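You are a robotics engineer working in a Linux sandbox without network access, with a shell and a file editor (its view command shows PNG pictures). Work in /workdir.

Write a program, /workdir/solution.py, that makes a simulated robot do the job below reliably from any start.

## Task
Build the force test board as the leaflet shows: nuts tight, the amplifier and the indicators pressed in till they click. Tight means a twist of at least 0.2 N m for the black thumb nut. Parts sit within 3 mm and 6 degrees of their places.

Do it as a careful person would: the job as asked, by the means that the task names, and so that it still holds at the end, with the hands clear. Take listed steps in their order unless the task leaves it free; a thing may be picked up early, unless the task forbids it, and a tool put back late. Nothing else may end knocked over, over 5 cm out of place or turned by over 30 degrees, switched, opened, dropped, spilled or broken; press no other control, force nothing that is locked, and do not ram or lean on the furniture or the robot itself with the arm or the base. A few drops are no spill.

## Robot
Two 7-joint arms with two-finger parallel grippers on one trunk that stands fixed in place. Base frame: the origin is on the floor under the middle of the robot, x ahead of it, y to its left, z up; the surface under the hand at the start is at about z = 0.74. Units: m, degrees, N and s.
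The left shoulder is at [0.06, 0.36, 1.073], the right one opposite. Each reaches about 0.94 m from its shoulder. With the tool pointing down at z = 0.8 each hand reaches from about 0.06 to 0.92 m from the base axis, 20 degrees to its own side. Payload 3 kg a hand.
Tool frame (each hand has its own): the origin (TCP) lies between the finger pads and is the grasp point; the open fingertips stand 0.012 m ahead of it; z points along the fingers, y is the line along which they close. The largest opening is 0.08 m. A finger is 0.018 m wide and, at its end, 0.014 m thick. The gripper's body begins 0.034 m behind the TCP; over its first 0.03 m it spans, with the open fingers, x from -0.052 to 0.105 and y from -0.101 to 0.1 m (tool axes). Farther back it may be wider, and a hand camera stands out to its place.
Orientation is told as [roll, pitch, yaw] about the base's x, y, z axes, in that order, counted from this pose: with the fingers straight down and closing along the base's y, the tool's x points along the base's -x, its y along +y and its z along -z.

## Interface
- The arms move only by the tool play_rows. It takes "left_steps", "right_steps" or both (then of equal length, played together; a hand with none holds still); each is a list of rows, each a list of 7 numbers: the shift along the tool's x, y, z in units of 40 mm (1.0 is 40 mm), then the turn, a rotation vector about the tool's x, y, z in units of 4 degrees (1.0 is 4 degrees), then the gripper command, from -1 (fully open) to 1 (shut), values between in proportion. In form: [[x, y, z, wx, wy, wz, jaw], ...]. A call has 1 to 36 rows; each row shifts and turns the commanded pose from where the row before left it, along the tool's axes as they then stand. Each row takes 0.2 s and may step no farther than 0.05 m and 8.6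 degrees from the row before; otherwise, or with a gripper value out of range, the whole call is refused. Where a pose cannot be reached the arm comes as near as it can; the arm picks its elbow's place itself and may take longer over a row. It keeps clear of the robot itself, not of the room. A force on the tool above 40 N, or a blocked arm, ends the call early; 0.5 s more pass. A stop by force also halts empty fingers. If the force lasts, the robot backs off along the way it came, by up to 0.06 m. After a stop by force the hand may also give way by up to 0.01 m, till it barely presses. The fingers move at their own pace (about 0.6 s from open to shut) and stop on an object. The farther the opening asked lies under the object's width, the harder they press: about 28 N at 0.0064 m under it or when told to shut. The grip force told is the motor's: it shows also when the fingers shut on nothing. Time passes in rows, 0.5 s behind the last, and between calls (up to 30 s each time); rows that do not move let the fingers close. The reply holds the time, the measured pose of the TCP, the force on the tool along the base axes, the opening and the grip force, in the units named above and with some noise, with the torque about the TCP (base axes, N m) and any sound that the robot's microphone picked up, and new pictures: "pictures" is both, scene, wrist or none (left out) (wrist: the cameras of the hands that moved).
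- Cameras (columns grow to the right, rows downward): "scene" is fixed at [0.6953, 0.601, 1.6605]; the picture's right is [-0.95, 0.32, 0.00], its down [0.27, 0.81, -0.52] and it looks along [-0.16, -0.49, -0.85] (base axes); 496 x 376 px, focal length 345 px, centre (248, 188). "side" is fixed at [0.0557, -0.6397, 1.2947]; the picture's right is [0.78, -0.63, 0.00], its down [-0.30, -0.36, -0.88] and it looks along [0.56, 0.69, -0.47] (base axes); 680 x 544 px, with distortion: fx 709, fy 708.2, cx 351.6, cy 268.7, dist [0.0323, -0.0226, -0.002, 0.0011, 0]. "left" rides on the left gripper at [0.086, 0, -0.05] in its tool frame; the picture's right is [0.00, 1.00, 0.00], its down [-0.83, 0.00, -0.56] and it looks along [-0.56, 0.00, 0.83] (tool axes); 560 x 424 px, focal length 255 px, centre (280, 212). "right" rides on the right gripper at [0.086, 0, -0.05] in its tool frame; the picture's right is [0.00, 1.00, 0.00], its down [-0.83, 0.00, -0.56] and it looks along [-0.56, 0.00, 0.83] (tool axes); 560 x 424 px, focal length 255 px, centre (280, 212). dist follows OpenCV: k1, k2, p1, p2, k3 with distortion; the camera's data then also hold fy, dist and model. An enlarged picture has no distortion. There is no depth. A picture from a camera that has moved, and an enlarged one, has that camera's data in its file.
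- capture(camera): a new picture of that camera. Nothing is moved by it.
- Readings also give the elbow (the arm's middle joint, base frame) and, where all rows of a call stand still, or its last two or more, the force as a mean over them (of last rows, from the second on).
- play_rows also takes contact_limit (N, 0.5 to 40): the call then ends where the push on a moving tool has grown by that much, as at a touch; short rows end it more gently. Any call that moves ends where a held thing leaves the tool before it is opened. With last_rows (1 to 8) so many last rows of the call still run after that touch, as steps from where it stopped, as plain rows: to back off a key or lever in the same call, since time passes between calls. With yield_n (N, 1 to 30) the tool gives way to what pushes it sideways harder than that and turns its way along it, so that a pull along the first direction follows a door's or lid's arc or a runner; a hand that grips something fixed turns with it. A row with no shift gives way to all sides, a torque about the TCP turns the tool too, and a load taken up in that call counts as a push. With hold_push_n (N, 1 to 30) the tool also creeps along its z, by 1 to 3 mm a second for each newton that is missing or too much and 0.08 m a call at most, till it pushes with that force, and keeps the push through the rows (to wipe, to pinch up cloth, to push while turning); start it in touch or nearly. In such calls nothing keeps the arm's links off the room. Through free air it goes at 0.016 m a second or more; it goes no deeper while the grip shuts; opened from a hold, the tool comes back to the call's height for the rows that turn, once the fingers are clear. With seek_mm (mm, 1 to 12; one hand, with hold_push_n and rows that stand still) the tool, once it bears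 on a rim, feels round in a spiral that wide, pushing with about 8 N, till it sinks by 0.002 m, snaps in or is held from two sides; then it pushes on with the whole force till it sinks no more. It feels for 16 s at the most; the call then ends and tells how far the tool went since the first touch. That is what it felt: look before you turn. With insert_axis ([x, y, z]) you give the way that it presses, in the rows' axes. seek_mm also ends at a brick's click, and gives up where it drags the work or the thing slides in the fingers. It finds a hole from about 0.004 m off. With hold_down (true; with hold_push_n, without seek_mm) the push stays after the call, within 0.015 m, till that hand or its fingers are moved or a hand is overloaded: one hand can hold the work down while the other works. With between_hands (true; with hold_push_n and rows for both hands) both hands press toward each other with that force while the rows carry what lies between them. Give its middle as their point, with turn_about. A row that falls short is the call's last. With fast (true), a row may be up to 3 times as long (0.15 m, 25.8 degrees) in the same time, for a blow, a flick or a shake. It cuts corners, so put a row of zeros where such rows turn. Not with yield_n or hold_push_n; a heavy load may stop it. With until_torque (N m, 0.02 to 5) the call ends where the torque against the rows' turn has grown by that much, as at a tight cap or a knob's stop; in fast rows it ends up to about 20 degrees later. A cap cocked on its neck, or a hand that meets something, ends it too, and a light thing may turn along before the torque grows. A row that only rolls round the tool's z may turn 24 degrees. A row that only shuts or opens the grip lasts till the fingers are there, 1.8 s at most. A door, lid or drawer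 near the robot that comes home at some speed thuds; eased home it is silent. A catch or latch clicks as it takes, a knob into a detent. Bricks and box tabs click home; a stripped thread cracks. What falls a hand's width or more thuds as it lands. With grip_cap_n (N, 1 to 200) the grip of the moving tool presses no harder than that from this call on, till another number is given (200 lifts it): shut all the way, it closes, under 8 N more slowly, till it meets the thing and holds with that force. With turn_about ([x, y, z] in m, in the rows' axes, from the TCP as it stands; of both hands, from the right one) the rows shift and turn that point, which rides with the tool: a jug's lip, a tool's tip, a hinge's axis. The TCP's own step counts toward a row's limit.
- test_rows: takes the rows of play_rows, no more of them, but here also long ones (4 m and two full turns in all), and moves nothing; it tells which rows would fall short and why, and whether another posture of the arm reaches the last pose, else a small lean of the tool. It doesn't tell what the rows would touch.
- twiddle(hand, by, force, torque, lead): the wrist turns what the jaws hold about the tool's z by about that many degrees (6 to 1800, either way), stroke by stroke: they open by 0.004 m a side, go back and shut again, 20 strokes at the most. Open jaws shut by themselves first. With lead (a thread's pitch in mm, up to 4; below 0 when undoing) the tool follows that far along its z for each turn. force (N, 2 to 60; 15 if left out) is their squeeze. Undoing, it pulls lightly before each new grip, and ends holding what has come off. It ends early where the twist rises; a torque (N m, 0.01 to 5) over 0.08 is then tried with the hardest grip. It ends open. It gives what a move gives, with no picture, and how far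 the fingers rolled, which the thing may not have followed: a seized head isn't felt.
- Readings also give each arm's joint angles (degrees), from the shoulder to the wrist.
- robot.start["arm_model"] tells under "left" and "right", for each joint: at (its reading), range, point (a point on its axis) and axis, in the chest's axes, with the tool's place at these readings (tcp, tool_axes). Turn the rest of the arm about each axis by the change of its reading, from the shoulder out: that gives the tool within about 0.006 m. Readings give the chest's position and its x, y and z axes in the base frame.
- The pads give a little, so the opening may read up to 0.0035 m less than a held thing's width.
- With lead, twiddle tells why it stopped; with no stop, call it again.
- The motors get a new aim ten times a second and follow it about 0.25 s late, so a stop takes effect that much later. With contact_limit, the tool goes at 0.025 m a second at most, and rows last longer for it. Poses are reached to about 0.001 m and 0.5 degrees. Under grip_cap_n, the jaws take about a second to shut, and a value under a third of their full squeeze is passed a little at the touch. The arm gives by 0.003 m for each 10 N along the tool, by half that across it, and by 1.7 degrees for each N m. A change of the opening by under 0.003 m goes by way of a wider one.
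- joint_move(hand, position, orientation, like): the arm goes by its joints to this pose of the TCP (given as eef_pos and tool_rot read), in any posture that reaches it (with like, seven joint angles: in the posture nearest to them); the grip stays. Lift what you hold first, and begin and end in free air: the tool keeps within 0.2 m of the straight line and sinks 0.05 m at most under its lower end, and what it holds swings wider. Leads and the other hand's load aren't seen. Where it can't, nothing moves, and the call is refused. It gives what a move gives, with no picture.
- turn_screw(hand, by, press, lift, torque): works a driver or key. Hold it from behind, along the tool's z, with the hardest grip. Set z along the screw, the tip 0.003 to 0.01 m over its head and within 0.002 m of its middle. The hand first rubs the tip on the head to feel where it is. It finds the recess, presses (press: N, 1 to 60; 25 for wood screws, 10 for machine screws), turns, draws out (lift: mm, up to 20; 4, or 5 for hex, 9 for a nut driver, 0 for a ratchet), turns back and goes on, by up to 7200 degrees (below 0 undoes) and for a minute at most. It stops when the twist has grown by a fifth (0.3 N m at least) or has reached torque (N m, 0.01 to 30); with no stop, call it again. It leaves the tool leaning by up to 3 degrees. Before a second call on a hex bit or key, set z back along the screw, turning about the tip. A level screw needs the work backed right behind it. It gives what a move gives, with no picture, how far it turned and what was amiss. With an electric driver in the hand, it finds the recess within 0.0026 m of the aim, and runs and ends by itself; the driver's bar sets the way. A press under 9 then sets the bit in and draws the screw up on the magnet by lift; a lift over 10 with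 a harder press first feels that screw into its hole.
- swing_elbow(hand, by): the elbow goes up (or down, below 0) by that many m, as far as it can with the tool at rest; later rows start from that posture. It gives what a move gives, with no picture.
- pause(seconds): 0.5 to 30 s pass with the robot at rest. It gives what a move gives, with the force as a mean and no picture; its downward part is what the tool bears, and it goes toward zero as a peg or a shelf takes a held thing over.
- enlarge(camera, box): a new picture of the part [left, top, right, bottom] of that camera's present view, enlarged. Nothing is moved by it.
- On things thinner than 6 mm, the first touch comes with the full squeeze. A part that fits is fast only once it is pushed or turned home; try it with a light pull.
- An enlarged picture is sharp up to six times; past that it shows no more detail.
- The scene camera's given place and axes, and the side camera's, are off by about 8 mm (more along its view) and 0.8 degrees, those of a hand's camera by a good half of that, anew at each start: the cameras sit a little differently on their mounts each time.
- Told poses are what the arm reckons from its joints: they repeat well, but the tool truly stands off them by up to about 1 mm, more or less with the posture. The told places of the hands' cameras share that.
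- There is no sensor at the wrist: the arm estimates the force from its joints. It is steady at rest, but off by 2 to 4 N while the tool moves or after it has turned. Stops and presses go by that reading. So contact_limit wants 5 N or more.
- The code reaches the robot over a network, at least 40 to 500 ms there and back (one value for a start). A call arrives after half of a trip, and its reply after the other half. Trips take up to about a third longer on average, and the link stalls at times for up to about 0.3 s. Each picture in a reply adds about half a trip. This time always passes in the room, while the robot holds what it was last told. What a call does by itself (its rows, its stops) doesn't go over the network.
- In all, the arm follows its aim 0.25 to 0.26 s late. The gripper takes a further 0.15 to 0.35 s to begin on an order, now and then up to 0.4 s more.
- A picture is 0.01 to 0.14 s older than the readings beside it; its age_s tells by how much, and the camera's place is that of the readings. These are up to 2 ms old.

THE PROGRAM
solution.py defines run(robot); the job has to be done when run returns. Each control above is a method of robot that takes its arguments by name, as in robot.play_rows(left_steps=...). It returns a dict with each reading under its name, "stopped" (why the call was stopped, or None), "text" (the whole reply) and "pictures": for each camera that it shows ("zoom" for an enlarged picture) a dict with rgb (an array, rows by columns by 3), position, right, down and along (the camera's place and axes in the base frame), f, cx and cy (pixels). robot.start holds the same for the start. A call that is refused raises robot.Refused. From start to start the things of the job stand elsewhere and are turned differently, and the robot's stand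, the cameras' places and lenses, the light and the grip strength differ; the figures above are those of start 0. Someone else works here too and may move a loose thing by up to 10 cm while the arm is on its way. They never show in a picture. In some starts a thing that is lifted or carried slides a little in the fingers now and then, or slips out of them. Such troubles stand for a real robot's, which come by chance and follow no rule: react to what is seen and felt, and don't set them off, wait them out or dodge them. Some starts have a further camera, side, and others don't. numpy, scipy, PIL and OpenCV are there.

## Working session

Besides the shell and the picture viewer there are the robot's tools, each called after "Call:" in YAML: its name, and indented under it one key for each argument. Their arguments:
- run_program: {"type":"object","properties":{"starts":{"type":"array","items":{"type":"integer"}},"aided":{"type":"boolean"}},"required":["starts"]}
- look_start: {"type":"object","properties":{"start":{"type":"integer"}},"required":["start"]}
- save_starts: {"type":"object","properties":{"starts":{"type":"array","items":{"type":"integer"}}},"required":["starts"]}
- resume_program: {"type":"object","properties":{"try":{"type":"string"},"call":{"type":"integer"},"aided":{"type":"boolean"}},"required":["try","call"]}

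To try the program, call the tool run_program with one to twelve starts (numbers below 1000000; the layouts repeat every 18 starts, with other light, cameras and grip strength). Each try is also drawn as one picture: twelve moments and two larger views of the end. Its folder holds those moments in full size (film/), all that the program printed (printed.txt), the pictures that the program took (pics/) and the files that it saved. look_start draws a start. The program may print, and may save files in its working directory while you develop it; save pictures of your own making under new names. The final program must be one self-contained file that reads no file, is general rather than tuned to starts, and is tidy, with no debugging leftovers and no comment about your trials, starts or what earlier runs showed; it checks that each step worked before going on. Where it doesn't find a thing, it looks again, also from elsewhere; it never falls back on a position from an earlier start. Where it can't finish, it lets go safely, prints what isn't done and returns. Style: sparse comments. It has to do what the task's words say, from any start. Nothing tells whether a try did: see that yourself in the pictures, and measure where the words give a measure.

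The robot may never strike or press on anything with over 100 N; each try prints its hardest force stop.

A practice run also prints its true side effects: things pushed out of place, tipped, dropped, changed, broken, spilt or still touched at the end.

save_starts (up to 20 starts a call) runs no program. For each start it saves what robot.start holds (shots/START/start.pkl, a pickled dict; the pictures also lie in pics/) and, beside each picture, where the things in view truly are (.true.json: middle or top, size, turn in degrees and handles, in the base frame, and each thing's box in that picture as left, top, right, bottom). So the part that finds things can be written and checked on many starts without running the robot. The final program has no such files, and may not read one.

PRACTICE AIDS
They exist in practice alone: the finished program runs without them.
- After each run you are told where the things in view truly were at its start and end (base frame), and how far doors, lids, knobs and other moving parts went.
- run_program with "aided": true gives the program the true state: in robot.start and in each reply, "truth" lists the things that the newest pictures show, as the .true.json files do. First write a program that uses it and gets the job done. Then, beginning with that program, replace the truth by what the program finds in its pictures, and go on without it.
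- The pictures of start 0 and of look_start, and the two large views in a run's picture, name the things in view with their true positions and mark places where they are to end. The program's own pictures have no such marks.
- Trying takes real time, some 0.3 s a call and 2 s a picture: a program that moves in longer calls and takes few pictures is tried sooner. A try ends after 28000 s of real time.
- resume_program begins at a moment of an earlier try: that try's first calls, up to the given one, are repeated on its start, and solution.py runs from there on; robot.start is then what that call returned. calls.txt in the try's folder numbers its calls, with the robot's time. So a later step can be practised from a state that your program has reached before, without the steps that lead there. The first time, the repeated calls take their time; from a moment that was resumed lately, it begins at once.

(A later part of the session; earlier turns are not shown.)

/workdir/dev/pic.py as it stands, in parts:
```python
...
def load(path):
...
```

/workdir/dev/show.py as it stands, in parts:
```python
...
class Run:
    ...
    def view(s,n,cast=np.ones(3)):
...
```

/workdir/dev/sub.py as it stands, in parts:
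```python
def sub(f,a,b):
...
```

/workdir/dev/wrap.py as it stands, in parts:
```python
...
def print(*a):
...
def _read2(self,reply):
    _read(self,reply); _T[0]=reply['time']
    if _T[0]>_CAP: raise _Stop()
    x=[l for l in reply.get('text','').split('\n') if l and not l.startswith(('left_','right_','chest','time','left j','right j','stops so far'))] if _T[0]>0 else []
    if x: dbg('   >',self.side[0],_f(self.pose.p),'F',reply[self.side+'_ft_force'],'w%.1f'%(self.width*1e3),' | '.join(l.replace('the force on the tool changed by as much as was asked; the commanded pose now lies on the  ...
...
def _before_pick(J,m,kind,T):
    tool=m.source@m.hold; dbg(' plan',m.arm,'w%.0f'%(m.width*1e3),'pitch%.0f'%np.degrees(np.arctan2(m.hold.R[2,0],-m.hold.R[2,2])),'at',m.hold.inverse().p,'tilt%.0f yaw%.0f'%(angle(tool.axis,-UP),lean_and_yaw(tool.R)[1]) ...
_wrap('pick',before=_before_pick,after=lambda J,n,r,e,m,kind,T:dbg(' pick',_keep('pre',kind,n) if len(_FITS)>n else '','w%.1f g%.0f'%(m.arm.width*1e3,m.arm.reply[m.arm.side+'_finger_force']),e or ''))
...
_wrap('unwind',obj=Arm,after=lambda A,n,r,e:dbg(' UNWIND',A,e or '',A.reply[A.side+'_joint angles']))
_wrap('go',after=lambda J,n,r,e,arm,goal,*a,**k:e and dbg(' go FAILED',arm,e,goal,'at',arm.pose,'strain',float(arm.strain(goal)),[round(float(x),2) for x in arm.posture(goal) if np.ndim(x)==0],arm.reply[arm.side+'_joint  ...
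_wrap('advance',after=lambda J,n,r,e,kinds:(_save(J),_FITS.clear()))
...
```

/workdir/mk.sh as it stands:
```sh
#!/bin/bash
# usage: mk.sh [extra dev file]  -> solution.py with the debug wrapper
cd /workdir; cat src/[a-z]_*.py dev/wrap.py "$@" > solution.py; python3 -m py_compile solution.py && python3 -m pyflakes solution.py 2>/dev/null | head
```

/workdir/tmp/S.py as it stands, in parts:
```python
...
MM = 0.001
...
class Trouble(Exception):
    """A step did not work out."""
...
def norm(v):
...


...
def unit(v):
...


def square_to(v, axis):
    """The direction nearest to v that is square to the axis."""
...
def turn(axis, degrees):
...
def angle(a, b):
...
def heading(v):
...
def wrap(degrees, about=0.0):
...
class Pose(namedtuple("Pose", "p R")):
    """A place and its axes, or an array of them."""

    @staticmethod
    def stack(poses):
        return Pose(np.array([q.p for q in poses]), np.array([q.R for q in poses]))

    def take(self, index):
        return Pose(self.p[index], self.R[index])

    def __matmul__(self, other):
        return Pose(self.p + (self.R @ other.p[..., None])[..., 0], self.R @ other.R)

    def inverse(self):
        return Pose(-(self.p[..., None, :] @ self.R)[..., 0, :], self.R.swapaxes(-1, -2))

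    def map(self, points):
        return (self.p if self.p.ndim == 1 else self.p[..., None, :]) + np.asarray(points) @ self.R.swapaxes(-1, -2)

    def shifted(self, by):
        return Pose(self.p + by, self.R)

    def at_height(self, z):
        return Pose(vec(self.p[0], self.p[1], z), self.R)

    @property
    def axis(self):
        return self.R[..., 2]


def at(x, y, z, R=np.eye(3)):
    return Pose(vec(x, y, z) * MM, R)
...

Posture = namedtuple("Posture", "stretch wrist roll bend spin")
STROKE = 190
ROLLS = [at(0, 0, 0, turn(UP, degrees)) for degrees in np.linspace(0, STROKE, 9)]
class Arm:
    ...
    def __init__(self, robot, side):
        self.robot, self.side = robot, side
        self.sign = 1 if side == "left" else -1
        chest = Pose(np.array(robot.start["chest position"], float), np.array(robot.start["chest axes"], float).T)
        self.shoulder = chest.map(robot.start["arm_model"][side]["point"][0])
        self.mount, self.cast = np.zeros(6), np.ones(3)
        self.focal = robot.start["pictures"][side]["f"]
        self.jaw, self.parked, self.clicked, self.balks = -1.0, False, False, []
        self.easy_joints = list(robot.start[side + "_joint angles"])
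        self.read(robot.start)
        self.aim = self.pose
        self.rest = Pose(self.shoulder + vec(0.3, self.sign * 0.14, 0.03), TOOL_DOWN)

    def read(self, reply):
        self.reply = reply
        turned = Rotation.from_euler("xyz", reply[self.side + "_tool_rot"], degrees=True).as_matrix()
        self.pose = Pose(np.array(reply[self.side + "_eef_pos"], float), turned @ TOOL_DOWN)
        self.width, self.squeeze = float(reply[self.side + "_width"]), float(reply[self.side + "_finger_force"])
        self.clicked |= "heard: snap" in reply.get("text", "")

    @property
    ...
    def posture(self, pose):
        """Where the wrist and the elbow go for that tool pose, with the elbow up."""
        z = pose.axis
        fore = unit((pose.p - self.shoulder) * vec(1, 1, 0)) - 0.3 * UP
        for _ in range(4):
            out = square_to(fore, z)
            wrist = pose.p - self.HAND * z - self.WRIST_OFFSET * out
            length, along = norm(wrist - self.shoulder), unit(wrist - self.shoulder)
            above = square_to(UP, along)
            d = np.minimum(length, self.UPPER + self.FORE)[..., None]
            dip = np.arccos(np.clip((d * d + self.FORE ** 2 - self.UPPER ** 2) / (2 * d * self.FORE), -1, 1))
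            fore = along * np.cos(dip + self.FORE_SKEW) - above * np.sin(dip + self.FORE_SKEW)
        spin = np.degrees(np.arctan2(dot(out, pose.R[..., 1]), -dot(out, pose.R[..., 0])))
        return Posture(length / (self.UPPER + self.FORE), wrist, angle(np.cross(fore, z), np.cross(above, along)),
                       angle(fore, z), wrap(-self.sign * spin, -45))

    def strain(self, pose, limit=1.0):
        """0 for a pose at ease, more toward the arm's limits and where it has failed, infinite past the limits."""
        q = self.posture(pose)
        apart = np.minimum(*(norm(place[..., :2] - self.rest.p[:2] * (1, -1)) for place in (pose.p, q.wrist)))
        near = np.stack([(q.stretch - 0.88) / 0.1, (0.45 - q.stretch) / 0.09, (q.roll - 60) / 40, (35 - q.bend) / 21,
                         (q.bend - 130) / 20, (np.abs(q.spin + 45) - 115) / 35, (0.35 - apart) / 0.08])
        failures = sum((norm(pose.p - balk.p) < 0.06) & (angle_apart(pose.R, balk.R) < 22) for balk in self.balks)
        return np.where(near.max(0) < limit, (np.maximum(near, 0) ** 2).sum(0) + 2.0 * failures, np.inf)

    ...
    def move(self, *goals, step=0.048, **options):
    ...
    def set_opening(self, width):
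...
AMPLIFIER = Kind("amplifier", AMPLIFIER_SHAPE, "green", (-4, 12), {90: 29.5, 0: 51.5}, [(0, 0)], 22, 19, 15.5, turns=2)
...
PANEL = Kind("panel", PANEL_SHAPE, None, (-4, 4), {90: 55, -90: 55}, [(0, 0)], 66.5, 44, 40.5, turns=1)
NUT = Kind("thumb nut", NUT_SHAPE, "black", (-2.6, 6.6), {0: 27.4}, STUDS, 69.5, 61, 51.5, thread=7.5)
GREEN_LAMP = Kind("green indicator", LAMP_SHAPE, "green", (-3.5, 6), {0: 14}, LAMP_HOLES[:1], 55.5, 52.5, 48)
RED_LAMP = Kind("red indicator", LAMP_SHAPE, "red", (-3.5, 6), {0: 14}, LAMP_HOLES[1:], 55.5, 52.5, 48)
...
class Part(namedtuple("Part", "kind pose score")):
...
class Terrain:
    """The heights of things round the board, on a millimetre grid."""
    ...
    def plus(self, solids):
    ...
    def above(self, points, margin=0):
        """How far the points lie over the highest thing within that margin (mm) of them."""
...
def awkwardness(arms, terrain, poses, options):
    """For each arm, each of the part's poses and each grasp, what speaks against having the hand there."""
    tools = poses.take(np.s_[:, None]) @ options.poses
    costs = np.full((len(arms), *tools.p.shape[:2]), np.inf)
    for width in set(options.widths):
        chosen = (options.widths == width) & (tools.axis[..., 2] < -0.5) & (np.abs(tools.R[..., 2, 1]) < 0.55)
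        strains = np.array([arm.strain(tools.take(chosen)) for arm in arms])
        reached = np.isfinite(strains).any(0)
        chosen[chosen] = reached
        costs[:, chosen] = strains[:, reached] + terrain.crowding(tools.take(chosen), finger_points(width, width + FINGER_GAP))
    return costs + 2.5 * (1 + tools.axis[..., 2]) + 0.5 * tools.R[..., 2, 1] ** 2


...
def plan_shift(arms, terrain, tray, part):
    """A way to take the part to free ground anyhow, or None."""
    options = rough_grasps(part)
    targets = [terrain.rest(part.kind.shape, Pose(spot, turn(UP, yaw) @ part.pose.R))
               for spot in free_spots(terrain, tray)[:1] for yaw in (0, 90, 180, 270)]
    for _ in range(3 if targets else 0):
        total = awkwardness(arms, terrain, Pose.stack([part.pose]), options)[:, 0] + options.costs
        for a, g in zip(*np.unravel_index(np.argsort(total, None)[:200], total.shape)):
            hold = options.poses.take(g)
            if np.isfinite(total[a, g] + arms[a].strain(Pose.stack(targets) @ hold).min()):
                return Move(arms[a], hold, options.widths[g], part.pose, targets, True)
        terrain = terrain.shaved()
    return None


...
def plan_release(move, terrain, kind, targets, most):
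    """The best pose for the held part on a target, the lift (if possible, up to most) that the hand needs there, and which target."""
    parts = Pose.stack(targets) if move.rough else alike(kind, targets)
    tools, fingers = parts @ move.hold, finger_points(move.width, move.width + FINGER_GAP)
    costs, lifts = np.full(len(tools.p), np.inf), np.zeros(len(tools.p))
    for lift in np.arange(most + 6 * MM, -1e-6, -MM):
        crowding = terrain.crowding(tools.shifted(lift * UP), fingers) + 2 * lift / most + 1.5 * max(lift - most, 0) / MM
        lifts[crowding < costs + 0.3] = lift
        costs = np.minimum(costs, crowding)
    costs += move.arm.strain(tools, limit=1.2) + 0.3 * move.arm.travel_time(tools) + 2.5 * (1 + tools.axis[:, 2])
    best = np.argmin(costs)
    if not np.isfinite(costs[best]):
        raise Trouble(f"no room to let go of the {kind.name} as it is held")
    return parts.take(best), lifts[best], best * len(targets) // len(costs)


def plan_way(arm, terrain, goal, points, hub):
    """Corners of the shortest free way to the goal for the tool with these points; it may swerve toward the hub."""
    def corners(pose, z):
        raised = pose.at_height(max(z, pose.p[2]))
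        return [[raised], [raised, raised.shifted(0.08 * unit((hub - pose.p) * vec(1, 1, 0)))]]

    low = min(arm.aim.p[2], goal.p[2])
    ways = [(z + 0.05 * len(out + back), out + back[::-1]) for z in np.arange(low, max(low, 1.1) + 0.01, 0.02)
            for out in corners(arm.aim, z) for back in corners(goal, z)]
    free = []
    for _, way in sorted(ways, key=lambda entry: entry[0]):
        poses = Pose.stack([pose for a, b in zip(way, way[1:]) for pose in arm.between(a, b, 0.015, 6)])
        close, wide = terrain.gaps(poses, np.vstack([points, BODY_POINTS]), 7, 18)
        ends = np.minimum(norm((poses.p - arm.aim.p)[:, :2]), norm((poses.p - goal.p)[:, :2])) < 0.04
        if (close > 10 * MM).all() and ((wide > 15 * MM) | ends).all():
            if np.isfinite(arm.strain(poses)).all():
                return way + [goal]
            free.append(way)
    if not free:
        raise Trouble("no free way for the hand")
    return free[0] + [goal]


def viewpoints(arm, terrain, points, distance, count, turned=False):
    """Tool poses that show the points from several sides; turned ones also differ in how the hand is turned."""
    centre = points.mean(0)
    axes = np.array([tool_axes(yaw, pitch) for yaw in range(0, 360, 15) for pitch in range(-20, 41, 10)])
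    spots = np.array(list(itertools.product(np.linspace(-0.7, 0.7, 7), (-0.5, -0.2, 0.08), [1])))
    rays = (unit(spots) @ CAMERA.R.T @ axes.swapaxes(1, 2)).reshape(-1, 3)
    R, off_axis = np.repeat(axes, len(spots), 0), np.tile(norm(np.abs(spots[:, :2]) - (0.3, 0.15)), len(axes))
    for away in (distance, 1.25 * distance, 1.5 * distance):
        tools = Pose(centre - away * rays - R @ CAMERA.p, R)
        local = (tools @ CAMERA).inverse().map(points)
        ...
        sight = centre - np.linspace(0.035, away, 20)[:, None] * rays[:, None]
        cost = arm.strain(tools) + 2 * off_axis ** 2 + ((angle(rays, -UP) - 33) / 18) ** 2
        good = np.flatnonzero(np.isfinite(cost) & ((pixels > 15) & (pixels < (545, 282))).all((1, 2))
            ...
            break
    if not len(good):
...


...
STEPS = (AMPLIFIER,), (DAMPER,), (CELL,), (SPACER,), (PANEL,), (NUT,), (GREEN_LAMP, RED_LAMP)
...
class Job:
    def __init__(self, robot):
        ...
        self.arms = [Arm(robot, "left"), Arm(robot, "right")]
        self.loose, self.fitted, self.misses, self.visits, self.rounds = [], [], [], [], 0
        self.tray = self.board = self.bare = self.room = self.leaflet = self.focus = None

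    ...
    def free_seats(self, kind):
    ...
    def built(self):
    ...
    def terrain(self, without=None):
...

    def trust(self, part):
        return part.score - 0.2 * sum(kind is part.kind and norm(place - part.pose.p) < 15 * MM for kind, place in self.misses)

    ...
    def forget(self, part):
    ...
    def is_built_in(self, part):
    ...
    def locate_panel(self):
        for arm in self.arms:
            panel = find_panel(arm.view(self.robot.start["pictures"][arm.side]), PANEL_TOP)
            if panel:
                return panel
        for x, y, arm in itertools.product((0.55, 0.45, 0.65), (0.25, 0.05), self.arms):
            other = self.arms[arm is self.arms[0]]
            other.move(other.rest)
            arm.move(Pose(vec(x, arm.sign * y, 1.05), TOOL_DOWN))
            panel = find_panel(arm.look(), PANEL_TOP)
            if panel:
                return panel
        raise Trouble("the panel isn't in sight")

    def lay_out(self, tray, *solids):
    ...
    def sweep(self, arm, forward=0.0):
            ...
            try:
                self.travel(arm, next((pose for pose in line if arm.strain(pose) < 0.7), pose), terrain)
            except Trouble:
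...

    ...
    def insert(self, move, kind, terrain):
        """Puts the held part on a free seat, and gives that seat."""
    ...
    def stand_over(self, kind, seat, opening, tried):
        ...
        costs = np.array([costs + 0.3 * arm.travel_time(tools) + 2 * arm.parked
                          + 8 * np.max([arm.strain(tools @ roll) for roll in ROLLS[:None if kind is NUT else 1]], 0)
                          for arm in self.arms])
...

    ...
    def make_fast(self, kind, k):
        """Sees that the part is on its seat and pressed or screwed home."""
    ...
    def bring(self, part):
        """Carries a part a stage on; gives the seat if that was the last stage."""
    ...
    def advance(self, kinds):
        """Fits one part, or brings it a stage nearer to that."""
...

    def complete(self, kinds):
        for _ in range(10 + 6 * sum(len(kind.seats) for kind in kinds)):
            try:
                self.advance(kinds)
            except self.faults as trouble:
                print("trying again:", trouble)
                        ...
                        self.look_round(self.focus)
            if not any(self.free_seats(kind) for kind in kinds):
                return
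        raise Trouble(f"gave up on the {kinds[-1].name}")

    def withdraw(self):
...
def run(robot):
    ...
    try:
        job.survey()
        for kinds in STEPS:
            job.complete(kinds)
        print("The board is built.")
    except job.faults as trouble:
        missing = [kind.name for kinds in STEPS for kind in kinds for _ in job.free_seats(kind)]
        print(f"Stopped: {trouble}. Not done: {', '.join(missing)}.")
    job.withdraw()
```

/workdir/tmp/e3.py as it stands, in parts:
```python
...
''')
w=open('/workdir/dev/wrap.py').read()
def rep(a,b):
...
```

View /workdir/tmp/m.png

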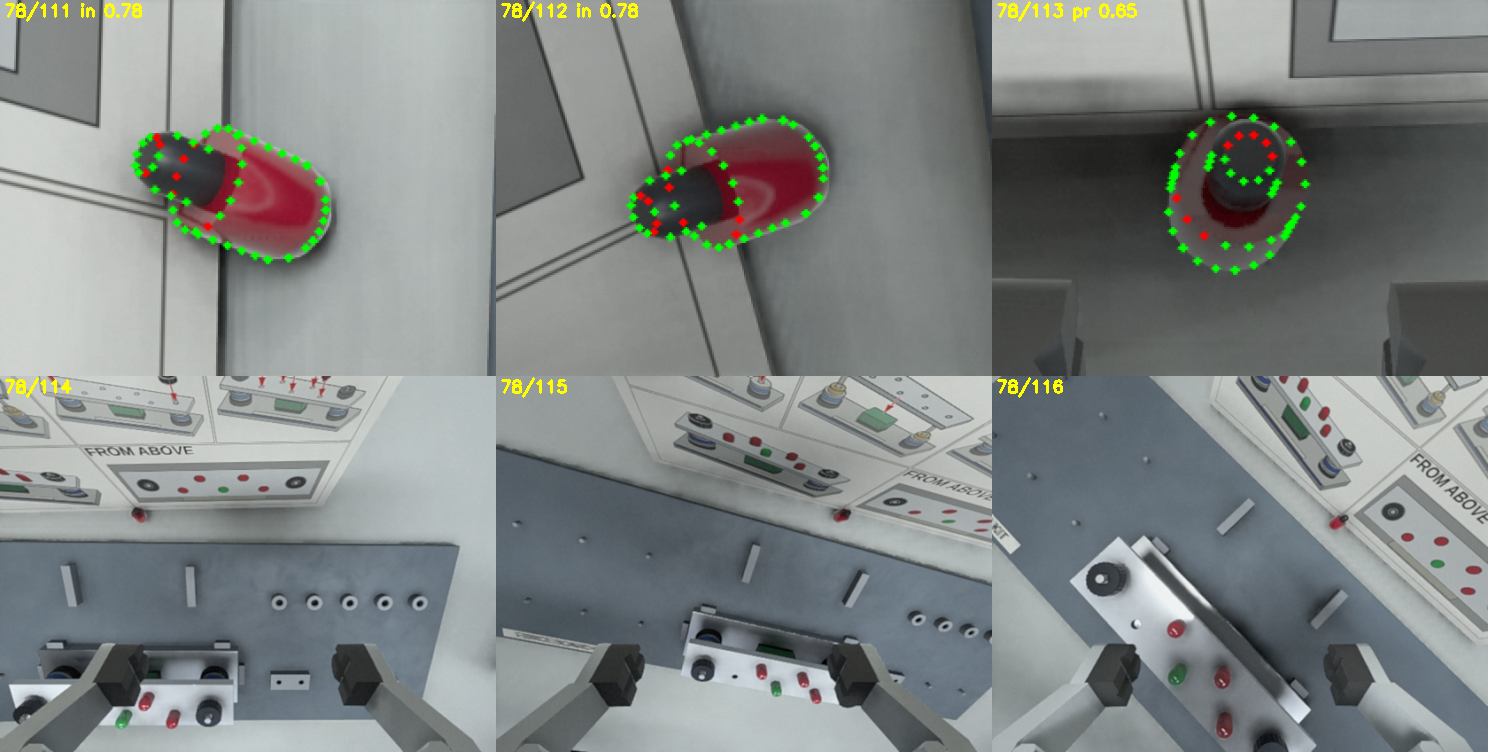

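View /workdir/runs/021_start78/film.png

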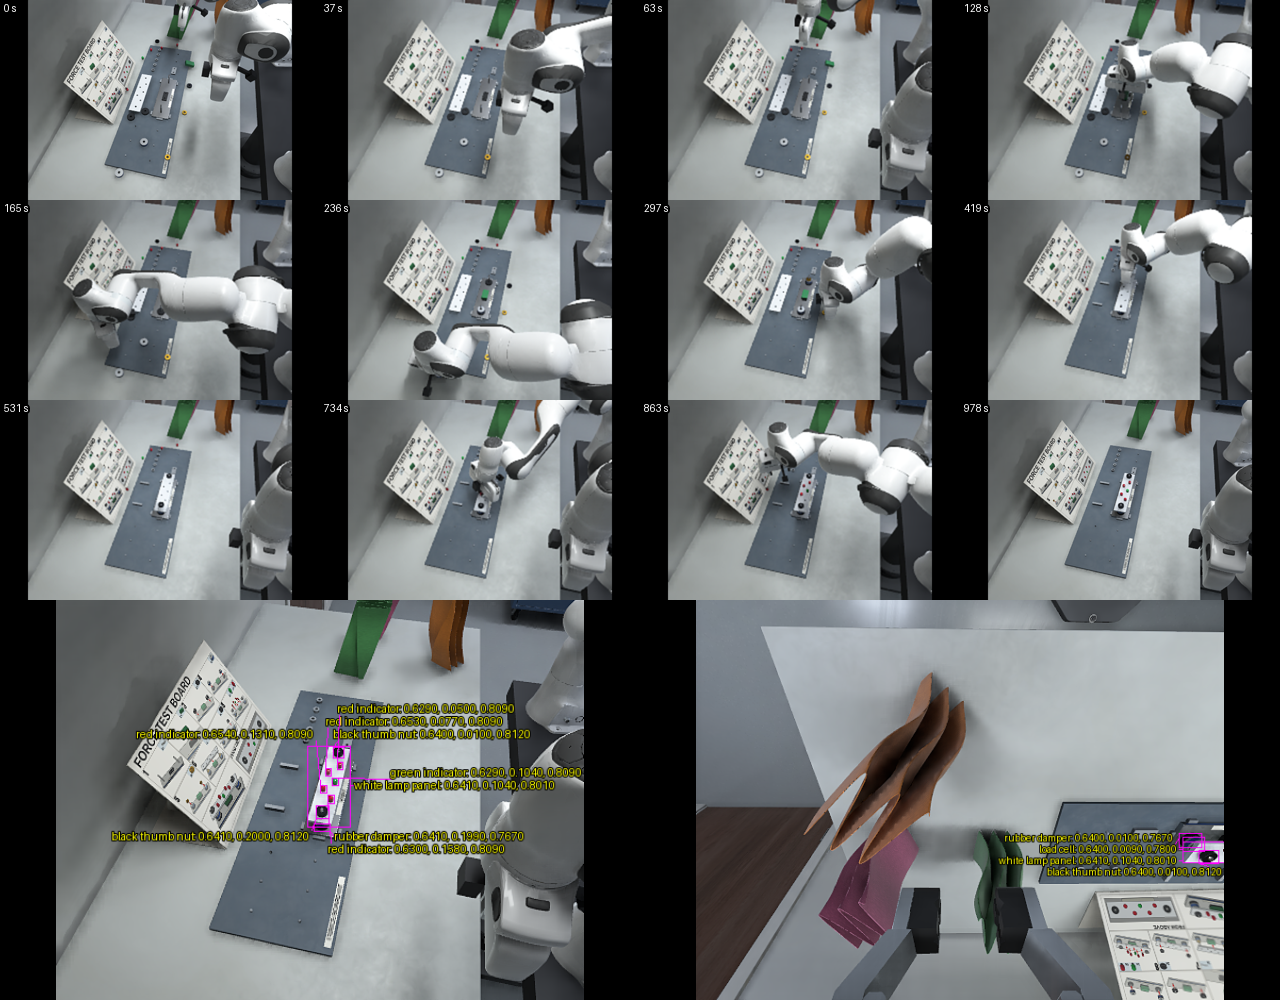

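```bash
cd /workdir && cat dev/data.py; cat dev/t_plan.py | head -60; cat dev/sub.py; python3 - <<'EOF'
import pickle
s=pickle.load(open('/workdir/shots/'+sorted(__import__('os').listdir('/workdir/shots'))[0]+'/start.pkl','rb'))
import numpy as np
np.set_printoptions(precision=3,suppress=True)
for side in ('left','right'):
    m=s['arm_model'][side]
    for k in m: print(side,k,np.array(m[k]).tolist())
EOF
```

```text
import sys,glob,json,pickle,os; sys.path.insert(0,'/workdir/src'); sys.path.insert(0,'/workdir/tmp')
import numpy as np, cv2
from mont import mont
def loadpic(path):
    path=path.replace('.png','')
    j=json.load(open(path+'.json')); j['rgb']=cv2.imread(path+'.png')[:,:,::-1].copy(); return j
def loadrun(r):
    D=pickle.load(open(r+'/D.pkl','rb')); fs=[f for f in sorted(glob.glob(r+'/pics/*.png')) if '/000_' not in f]
    assert len(fs)==len(D),(len(fs),len(D))
    for d,f in zip(D,fs): d['pic']=loadpic(f); d['file']=f; d.setdefault('side','')
    return D
def lib():
    import types
    m=types.ModuleType('S'); src=''.join(open(f).read() for f in sorted(glob.glob('/workdir/src/[a-z]_*.py')))
    open('/workdir/tmp/S.py','w').write(src); import importlib; return importlib.import_module('S')
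def true(s): return json.load(open(f'/workdir/shots/{s%18}/pics/000_scene.true.json'))['things']
def trueB(s): return np.array([o for o in true(s) if o['name']=='force board base'][0]['centre'])
def draw(S,view,shape,pose,im=None,edges=False):
    if im is None:
        im=view.rgb[:,:,::-1].copy()
        if edges:
            im=np.uint8(255*(im/255.)**0.6)
            for (x,y),s in zip(view.edges.pixels,view.edges.strength): im[int(round(y))%im.shape[0],int(round(x))%im.shape[1]]=(255*s,255*s,0)
    m=S.matches(shape,view,pose.p[None],pose.R[None]); px=view.project(pose.map(shape.points[m.piece]))
    for p,g in zip(px,m.gap): cv2.circle(im,tuple(np.int32(p*16)),30,(0,255,0) if g<0.0005 else (0,0,255),-1,cv2.LINE_AA,4)
    return im

def mounts(r):
    out={}
    for side,l in zip(('left','right'),[l for l in open(r+'/log.txt') if l.startswith('CAL')]): out[side]=np.array(json.loads(l[4:l.index(']')+1]))
    return out
R10=sorted(glob.glob('/workdir/runs/010_start*'))

def mk(S,d,m=np.zeros(6)): return S.View(d['pic'],d['pose'][0],m)
import sys,time,types; sys.path.insert(0,'/workdir/dev')
from data import *
S=lib(); np.set_printoptions(precision=1,suppress=True,linewidth=200)
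from S import *
def world(s):
    f=[f for f in sorted(glob.glob('/workdir/runs/*/W.pkl')) if int(f.split('start')[1].split('/')[0])%18==s][-1]
    W=pickle.load(open(f,'rb')); tray=Pose(*W['tray']); room=Terrain(W['room'][0],np.float32(W['room'][1])/1e4).plus([tray.map(x) for x in BASE_SOLIDS])
    rb=types.SimpleNamespace(start=pickle.load(open(f'/workdir/shots/{s}/start.pkl','rb'))); arms=[Arm(rb,'left'),Arm(rb,'right')]
    B=trueB(s); B[2]=.7605; parts=[]
    for o in true(s):
        K=[k for k in (*SMALL_KINDS,PANEL) if k.name in o['name']]
        if not K: continue
        K=K[0]; c=np.array(o['centre'])-B+tray.p; t=o['tilt']
        Rs=[rotation(w*np.radians(t))@turn(UP,o['yaw']+90) for w in spokes(72)]
        if K is AMPLIFIER and t==90: Rs=[turn(UP,o['yaw']+90)@turn(EY,90)]
        L=[Pose(*p) for n,p,sc in W['loose'] if n==K.name and norm(p[0]-c)<.008]
        def bad(R):
            e=abs(room.above(Pose(c,R).map(K.shape.points)).min())/MM
            if L: a=angle(R[:,2],L[0].axis); e+=0.05*(min(a,180-a) if K.flips else a)
            return e
        parts.append(Part(K,squared(K,Pose(c,min(Rs,key=bad))),1))
    return arms,tray,room,parts,Pose(*W['leaflet'])
def desc(m,T):
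    tool=m.source@m.hold
    return '%s w%.0f p%.0f tilt%.0f c%.1f'%(m.arm.side[0],m.width*1e3,np.degrees(np.arctan2(m.hold.R[2,0],-m.hold.R[2,2])),angle(tool.axis,-UP),T.crowding(Pose.stack([tool]),finger_points(m.width,m.width+FINGER_GAP))[0])
if __name__=='__main__':
  for s in map(int,sys.argv[1:]):
    arms,tray,room,parts,leaf=world(s); built=[]
    for K in (AMPLIFIER,DAMPER,CELL,SPACER,PANEL,NUT,GREEN_LAMP,RED_LAMP):
        seats=[tray@q for q in K.seats]
        for p in sorted([p for p in parts if p.kind is K],key=lambda p:p.pose.axis[2]):
            parts=[q for q in parts if q is not p]; t=time.time(); out=[]; first=p; d=p.pose.p-tray.p
            if angle(p.pose.axis,UP)>15 or d[1]<-.395 or d[0]>.2 or K is AMPLIFIER:
                T=room.plus([q.pose.map(q.kind.shape.points) for q in parts]+built); goals=[q.shifted(UP*K.entry) for q in seats]
                for leg in range(4):
                    m=plan_move(arms,T,tray,p,goals)
                    if m is None:
                        m=plan_shift(arms,T,tray,p); out.append('ROUGH '+desc(m,T) if m else 'FAIL'); out.append(''); break
                    out.append(desc(m,T))
                    if m.targets is goals: break
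                    p=Part(K,squared(K,m.targets[0]),1); out.append('-> %s t%.0f'%(np.int32((p.pose.p-tray.p)*1e3)[:2],angle(p.pose.axis,UP)))
                if len(out)>1 or 'FAIL' in out or angle(first.pose.axis,UP)>40 or angle((m.source@m.hold).axis,-UP)>28 or float(out[0].split('c')[-1])>2.5:
                    print(s,K.name.split()[-1][:4],np.int32(d*1e3),'t%.0f h%.0f'%(angle(first.pose.axis,UP),heading(first.pose.axis)),'%.0fs'%(time.time()-t),*out,sep=' | ',flush=True)
            built.append(seats.pop().map(K.shape.points))
def sub(f,a,b):
    f=f if '/' in f else [g for g in __import__('glob').glob('/workdir/src/'+f+'_*.py')][0]
    s=open(f).read(); assert s.count(a)==1,(f,a,s.count(a)); open(f,'w').write(s.replace(a,b))
left at [12.11, -9.64, 5.15, 130.04, 1.02, 59.59, 16.72]
left range [[-164.0, 164.0], [-99.0, 99.0], [-164.0, 164.0], [6.0, 174.0], [-164.0, 164.0], [-33.0, 179.0], [-209.0, 119.0]]
left point [[0.06, 0.36, 0.0], [0.06, 0.36, 0.0], [0.0083, 0.3711, 0.3115], [0.0859, 0.3469, 0.3253], [0.4427, 0.2385, 0.2019], [0.4427, 0.2385, 0.2019], [0.5269, 0.2132, 0.0949]]
left axis [[0.0, 0.0, -1.0], [0.2098, 0.9777, 0.0], [0.1637, -0.0351, -0.9859], [0.2955, 0.9552, 0.015], [-0.8259, 0.2475, 0.5065], [0.2869, 0.958, -0.0003], [0.0004, 0.0002, 1.0]]
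left slides [False, False, False, False, False, False, False]
left tcp [0.5269, 0.2132, -0.0051]
left tool_axes [[-1.0, -0.0008, 0.0004], [-0.0008, 1.0, -0.0002], [-0.0004, -0.0002, -1.0]]
right at [8.28, 10.14, 4.71, 108.29, -0.94, 61.62, 13.34]
right range [[-164.0, 164.0], [-99.0, 99.0], [-164.0, 164.0], [6.0, 174.0], [-164.0, 164.0], [-33.0, 179.0], [-209.0, 119.0]]
right point [[0.06, -0.36, 0.0], [0.06, -0.36, 0.0], [0.1151, -0.352, 0.3111], [0.1942, -0.3336, 0.2966], [0.5613, -0.2478, 0.1865], [0.5613, -0.2478, 0.1865], [0.6469, -0.2275, 0.0795]]
right axis [[0.0, 0.0, 1.0], [-0.144, 0.9896, 0.0], [0.1743, 0.0254, 0.9844], [-0.2235, 0.9746, 0.0145], [0.8559, 0.2033, -0.4755], [-0.2311, 0.9729, 0.0], [-0.0002, -0.0001, -1.0]]
right slides [False, False, False, False, False, False, False]
right tcp [0.6469, -0.2275, -0.0205]
right tool_axes [[-1.0, -0.0003, 0.0002], [-0.0003, 1.0, -0.0001], [-0.0002, -0.0001, -1.0]]
```

View /workdir/start0/pics/000_side.png

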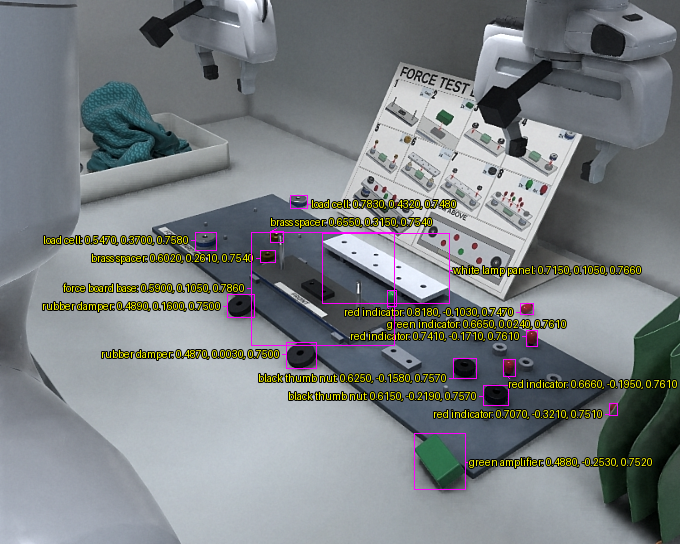

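```bash
cd /workdir && cat > dev/t_wrist.py <<'EOF'
import sys,types; sys.path.insert(0,'/workdir/dev')
from show import *
def limb(arm,pose):
    z=pose.axis
    fore=unit((pose.p-arm.shoulder)*vec(1,1,0))-0.3*UP
    for _ in range(4):
        out=square_to(fore,z); wrist=pose.p-arm.HAND*z-arm.WRIST_OFFSET*out
        length,along=norm(wrist-arm.shoulder),unit(wrist-arm.shoulder); above=square_to(UP,along)
        d=np.minimum(length,arm.UPPER+arm.FORE)[...,None]
        dip=np.arccos(np.clip((d*d+arm.FORE**2-arm.UPPER**2)/(2*d*arm.FORE),-1,1))
        fore=along*np.cos(dip+arm.FORE_SKEW)-above*np.sin(dip+arm.FORE_SKEW)
    return wrist,fore,-arm.sign*unit(np.cross(fore,z))
for d in sorted(glob.glob('/workdir/runs/01[36]_start*')+glob.glob('/workdir/runs/021_start*')):
    R=Run(os.path.basename(d)); W=pickle.load(open(d+'/W.pkl','rb')); tray=Pose(*W['tray'])
    room=Terrain(W['room'][0],np.float32(W['room'][1])/1e4).plus([tray.map(x) for x in BASE_SOLIDS])
    full=room.plus([(tray@q).map(K.shape.points) for K in (PANEL,NUT,GREEN_LAMP,RED_LAMP) for q in K.seats])
    rb=types.SimpleNamespace(start=pickle.load(open(f'/workdir/shots/{R.start%18}/start.pkl','rb'))); arms=dict(left=Arm(rb,'left'),right=Arm(rb,'right'))
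    for r in R.rec:
        if r['tag']!='pre': continue
        n=r['views'][0]; v=R.views[n]; j=json.load(open(R.files[n-1].replace('.png','.json')))
        u,_,vt=np.linalg.svd(np.array([j[k] for k in ('right','down','along')]).T); tool=Pose(np.array(v['tcp']),u@vt@CAMERA.R.T)
        tool=tool.shifted(-0.04*square_to(UP,tool.R[:,1])); arm=arms[v['side']]
        T=full if r['kind'] in ('thumb nut','red indicator','green indicator') else room
        w,f,h=limb(arm,tool)
        g={s:min(T.above(w+s*h-t*f,35) for t in (0,.07,.14))-.055 for s in (0,.08,-.08)}
        if min(g[0],g[.08])<.03: print(os.path.basename(d),r['kind'],v['side'],'t%.0f'%r['t'],np.int32((tool.p-tray.p)*1e3),'tilt %.0f h %.0f'%(angle(tool.axis,-UP),heading(tool.axis)),'wrist',np.int32((w-tray.p)*1e3),{k:int(x*1e3) for k,x in g.items()})
EOF
python3 dev/t_wrist.py
```

```text
016_start64 red indicator right t1176 [  68 -411   -3] tilt 0 h -175 wrist [ -18 -405  204] {0: -100, 0.08: 154, -0.08: -120}
021_start78 red indicator left t816 [197 -14  -4] tilt 36 h -0 wrist [ 54  70 146] {0: 46, 0.08: -4, -0.08: 131}
021_start78 red indicator left t878 [198 -13  -2] tilt 24 h -0 wrist [ 47  35 156] {0: 42, 0.08: 24, -0.08: 103}
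```

```bash
cd /workdir && python3 dev/t_plan.py 0 1 2 3 4 5 6 7 8 9 10 11 12 13 14 15 16 17 > tmp/p1.txt 2>&1; python3 - <<'EOF'
import sys; sys.path.insert(0,'dev')
from sub import sub
sub('a','Posture = namedtuple("Posture", "stretch wrist roll bend spin")\n',
 'Posture = namedtuple("Posture", "stretch wrist limb roll bend spin")\n'
 'LIMB = np.array(list(itertools.product(range(0, 141, 35), range(0, 81, 40)))) * MM\n')
sub('a','''        """Where the wrist and the elbow go for that tool pose, with the elbow up."""''',
 '''        """How the arm stands at that tool pose, elbow up; limb holds points in the middle of its wrist and forearm."""''')
sub('a','''        return Posture(length / (self.UPPER + self.FORE), wrist, angle(np.cross(fore, z), np.cross(above, along)),
''','''        hinge = unit(np.cross(fore, z))
        limb = wrist[..., None, :] - LIMB @ np.stack([fore, self.sign * hinge], -2)
        return Posture(length / (self.UPPER + self.FORE), wrist, limb, angle(hinge, np.cross(above, along)),
''')
sub('a','''    def strain(self, pose, limit=1.0):
        """0 for a pose at ease, more toward the arm's limits and where it has failed, infinite past the limits."""
''','''    def strain(self, pose, terrain, limit=1.0):
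        """0 for a pose at ease, more where it has failed and toward the limits of arm and room, infinite past them."""
''')
sub('a','''(np.abs(q.spin + 45) - 115) / 35, (0.35 - apart) / 0.08])''','''(np.abs(q.spin + 45) - 115) / 35, (0.35 - apart) / 0.08,
                         (0.105 - terrain.above(q.limb, 18).min(-1)) / 0.03])''')
sub('f','arm.strain(tools.take(chosen))','arm.strain(tools.take(chosen), terrain)')
sub('f','arms[a].strain(Pose.stack(targets) @ hold)','arms[a].strain(Pose.stack(targets) @ hold, terrain)')
sub('f','move.arm.strain(tools, limit=1.2)','move.arm.strain(tools, terrain, limit=1.2)')
sub('f','arm.strain(poses)','arm.strain(poses, terrain)')
sub('f','cost = arm.strain(tools)','cost = arm.strain(tools, terrain)')
sub('g','arm.strain(pose) < 0.7','arm.strain(pose, terrain) < 0.7')
sub('g','arm.strain(tools @ roll)','arm.strain(tools @ roll, terrain)')
sub('dev/wrap.py','m.arm.strain(tool)','m.arm.strain(tool,T)')
sub('dev/wrap.py','arm.strain(goal))','arm.strain(goal,a[0]))')
sub('dev/wrap.py',"'stops so far'","'stops so far','hardest press'")

sub('a','''        self.jaw, self.parked, self.clicked, self.balks = -1.0, False, False, []
''','''        self.jaw, self.parked, self.clicked, self.pops, self.balks = -1.0, False, False, 0, []
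''')
sub('a','''        self.clicked |= "heard: snap" in reply.get("text", "")
''','''        sounds = " ".join(line for line in reply.get("text", "").splitlines() if "heard:" in line)
        self.clicked |= "snap" in sounds
        self.pops += "pop" in sounds
''')
sub('g','''        self.loose, self.fitted, self.misses, self.visits, self.rounds = [], [], [], [], 0
''','''        self.loose, self.fitted, self.misses, self.visits = [], [], [], []
        self.rounds = self.pops_seen_to = 0
''')
sub('g','''    def trust(self, part):
''','''    @property
    def pops(self):
        return sum(arm.pops for arm in self.arms)

    def trust(self, part):
''')
sub('g','''        for arm in self.arms:
            arm.clicked = False
        if seat is None:
            seat = self.bring(part)
        if seat is not None:
            self.forget(part)
            self.focus = self.board.map(kind.seats[seat].p)
            self.make_fast(kind, seat)
            self.fitted.append((kind, seat))
            self.visits = []
            self.loose = [other for other in self.loose if not self.is_built_in(other)]
''','''        self.await_click()
        if seat is None:
            seat = self.bring(part)
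        if seat is not None:
            self.forget(part)
            self.secure(kind, seat)

    def await_click(self):
        for arm in self.arms:
            arm.clicked = False

    def secure(self, kind, seat):
        self.focus = self.board.map(kind.seats[seat].p)
        self.make_fast(kind, seat)
        self.fitted.append((kind, seat))
        self.visits = []
        self.loose = [other for other in self.loose if not self.is_built_in(other)]

    def press_again(self):
        """A pop means that some part has left its catch, though it may look seated."""
        pops, exposed = self.pops, (AMPLIFIER,) if self.free_seats(PANEL) else (GREEN_LAMP, RED_LAMP)
        for kind, seat in [entry for entry in self.fitted if entry[0] in exposed]:
            self.fitted.remove((kind, seat))
            self.await_click()
            self.secure(kind, seat)
        self.pops_seen_to = pops
''')
sub('g','''    def complete(self, kinds):
        for _ in range(10 + 6 * sum(len(kind.seats) for kind in kinds)):
            try:
                self.advance(kinds)
''','''    def complete(self, steps):
        """Does the last of these steps, and any earlier one that has come undone."""
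        for _ in range(11 + 6 * sum(len(kind.seats) for kind in steps[-1])):
            pending = [kinds for kinds in steps if any(map(self.free_seats, kinds))]
            try:
                if pending:
                    self.advance(pending[0])
                elif self.pops > self.pops_seen_to:
                    self.press_again()
                else:
                    return
''')
sub('g','''            if not any(self.free_seats(kind) for kind in kinds):
                return
        raise Trouble(f"gave up on the {kinds[-1].name}")
''','''        raise Trouble(f"gave up on the {steps[-1][-1].name}")
''')
sub('g','''        for kinds in STEPS:
            job.complete(kinds)
''','''        for last in range(len(STEPS)):
            job.complete(STEPS[:last + 1])
''')
sub('g','''        print(f"Stopped: {trouble}. Not done: {', '.join(missing)}.")
''','''        print(f"Stopped: {trouble}. Not done: {', '.join(missing) or 'a part may be out of its catch'}.")
''')
EOF
grep -n "strain(" src/*.py dev/wrap.py | cut -c1-150; python3 dev/t_plan.py 0 1 2 3 4 5 6 7 8 9 10 11 12 13 14 15 16 17 > tmp/p2.txt 2>&1; diff <(sed -E 's/\| [0-9]+s //' tmp/p1.txt) <(sed -E 's/\| [0-9]+s //' tmp/p2.txt); wc -l tmp/p1.txt tmp/p2.txt; grep -c FAIL tmp/p1.txt tmp/p2.txt
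```

```text
src/a_core.py:247:    def strain(self, pose, terrain, limit=1.0):
src/f_plan.py:62:        strains = np.array([arm.strain(tools.take(chosen), terrain) for arm in arms])
src/f_plan.py:94:            if np.isfinite(total[a, g] + arms[a].strain(Pose.stack(targets) @ hold, terrain).min()):
src/f_plan.py:138:    costs += move.arm.strain(tools, terrain, limit=1.2) + 0.3 * move.arm.travel_time(tools) + 2.5 * (1 + tools.axis[:, 2])
src/f_plan.py:160:            if np.isfinite(arm.strain(poses, terrain)).all():
src/f_plan.py:180:        cost = arm.strain(tools, terrain) + 2 * off_axis ** 2 + ((angle(rays, -UP) - 33) / 18) ** 2
src/g_job.py:168:                self.travel(arm, next((pose for pose in line if arm.strain(pose, terrain) < 0.7), pose), terrain)
src/g_job.py:341:                          + 8 * np.max([arm.strain(tools @ roll, terrain) for roll in ROLLS[:None if kind is NUT else 1]], 0)
dev/wrap.py:72:    tool=m.source@m.hold; dbg(' plan',m.arm,'w%.0f'%(m.width*1e3),'pitch%.0f'%np.degrees(np.arctan2(m.hold.R[2,0],-m.hold.R[2,2])),'at'
dev/wrap.py:89:_wrap('go',after=lambda J,n,r,e,arm,goal,*a,**k:e and dbg(' go FAILED',arm,e,goal,'at',arm.pose,'strain',float(arm.strain(goal,a[0])),[
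19a20
> 10 | indi | [  69 -410   -9] | t0 h0 | r w14 p30 tilt30 c0.1
  28 tmp/p1.txt
  29 tmp/p2.txt
  57 total
tmp/p1.txt:0
tmp/p2.txt:0
```

```bash
cd /workdir; grep -E "^(6|10) " tmp/p2.txt; cat > dev/only3.py <<'EOF'

class _Proxy:
    def __init__(s,r,start): s._r=r; s.start=start
    def __getattr__(s,k): return getattr(s._r,k)
def _run(robot):
    d='/workdir/runs/021_start80/'; W=pickle.load(open(d+'W.pkl','rb')); D=pickle.load(open(d+'D.pkl','rb'))
    st=pickle.load(open('/workdir/shots/8/start.pkl','rb')); now=robot.pause(seconds=0.5)
    st={**st,**{k:v for k,v in now.items() if k not in ('pictures','text')}}
    st['pictures']={s:robot.capture(camera=s)['pictures'][s] for s in ('left','right')}
    job=Job(_Proxy(robot,st)); tray=Pose(*W['tray']); job.leaflet=Pose(*W['leaflet'])
    job.lay_out(tray); job.room=Terrain(W['room'][0],np.float32(W['room'][1])/1e4)
    job.board=Pose(tray.p+vec(.2,.3,-1.1)*MM,turn(UP,-.66))
    for arm in job.arms:
        v=[v for v in D['views'] if v['side']==arm.side][-1]; arm.mount,arm.cast=v['mount'],v['cast']
    job.arms[0].parked=True; r=job.arms[1]; r.set_opening(0.0226); r.move(r.aim.shifted(0.035*UP),step=0.015); r.pops=1
    job.fitted=[(K,k) for ks in STEPS[:-1] for K in ks for k in range(len(K.seats))]+[(RED_LAMP,2),(RED_LAMP,3)]
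    job.loose=[Part(GREEN_LAMP,Pose(tray.p+vec(43.4,-437.1,-9.2)*MM,np.eye(3)),.9)]+[Part(RED_LAMP,Pose(vec(*p),np.eye(3)),.9) for p in ((.529,.094,.761),(.538,-.279,.761))]
    job.complete(STEPS); print('The board is built.'); job.withdraw()
EOF
./mk.sh dev/only3.py; python3 - <<'EOF'
import sys,types; sys.path.insert(0,'/workdir/dev')
from show import *
d='/workdir/runs/021_start78'; R=Run('021_start78'); W=pickle.load(open(d+'/W.pkl','rb')); tray=Pose(*W['tray'])
room=Terrain(W['room'][0],np.float32(W['room'][1])/1e4).plus([tray.map(x) for x in BASE_SOLIDS]+[(tray@q).map(K.shape.points) for K in (PANEL,NUT,GREEN_LAMP,RED_LAMP) for q in K.seats])
arm=Arm(types.SimpleNamespace(start=pickle.load(open('/workdir/shots/6/start.pkl','rb'))),'left')
for n in (113,125):
    v=R.view(n); tool=v.tool.shifted(-0.04*square_to(UP,v.tool.R[:,1]))
    print(n,room.above(arm.posture(tool).limb,18).min(),arm.strain(tool,room))
EOF
```

```text
6 | indi | [206 -15  -9] | t146 h-150 | 4s | ROUGH l w18 p126 tilt24 cinf | 
10 | indi | [-194 -342  -13] | t90 h10 | 12s | r w22 p180 tilt0 c1.2 | -> [-49 180] t90 | r w14 p-41 tilt49 c0.9
10 | indi | [  69 -410   -9] | t0 h0 | 2s | r w14 p30 tilt30 c0.1
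113 0.05040652029421566 inf
125 0.07970463841970943 1.360290759760522
```

Call:
resume_program:
  try: "021_start80"
  call: 378

```text
start 80: the program ran to its end; ended at 1071 s after 142 calls; force stops 1, the hardest at 40 N; side effects: none; picture: runs/023_start80/film.png
truly, at the start (base frame, m): rubber damper middle [0.759, 0.333, 0.755], turned 34.0 degrees; load cell middle [0.668, 0.503, 0.755], turned -115.0 degrees; brass spacer middle [0.644, 0.434, 0.754], turned 41.0 degrees; rubber damper middle [0.668, 0.147, 0.755], turned 1.0 degrees; load cell middle [0.643, 0.385, 0.758], turned 177.0 degrees; brass spacer middle [0.556, 0.267, 0.754], turned -12.0 degrees; white lamp panel middle [0.715, 0.105, 0.766], turned -90.0 degrees; black thumb nut middle [0.779, -0.296, 0.747], turned -162.0 degrees; black thumb nut middle [0.626, -0.135, 0.757], turned -179.0 degrees; green amplifier middle [0.512, -0.068, 0.762], turned 60.0 degrees; red indicator middle [0.637, -0.087, 0.761], turned -89.0 degrees; red indicator middle [0.689, -0.336, 0.747], turned -152.0 degrees; green indicator middle [0.633, -0.332, 0.751], turned 13.0 degrees; red indicator middle [0.529, 0.094, 0.761], turned 168.0 degrees; red indicator middle [0.538, -0.279, 0.761], turned -92.0 degrees; force board base middle [0.59, 0.105, 0.786], turned -90.0 degrees
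truly, at the end (base frame, m): rubber damper middle [0.591, 0.011, 0.767], turned 61.0 degrees; load cell middle [0.592, 0.201, 0.78], turned -99.0 degrees; rubber damper middle [0.592, 0.201, 0.767], turned 4.0 degrees; load cell middle [0.589, 0.011, 0.78], turned 149.0 degrees; brass spacer middle [0.59, 0.011, 0.792], turned -170.0 degrees; white lamp panel middle [0.591, 0.106, 0.801], turned -91.0 degrees; black thumb nut middle [0.591, 0.201, 0.812], turned 164.0 degrees; black thumb nut middle [0.59, 0.011, 0.812], turned -171.0 degrees; green amplifier middle [0.591, 0.106, 0.776], turned 90.0 degrees; red indicator middle [0.578, 0.052, 0.809], turned -105.0 degrees; red indicator middle [0.603, 0.079, 0.809], turned 123.0 degrees; red indicator middle [0.603, 0.133, 0.809], turned -170.0 degrees; red indicator middle [0.58, 0.16, 0.809], turned 61.0 degrees
The board is built.
```

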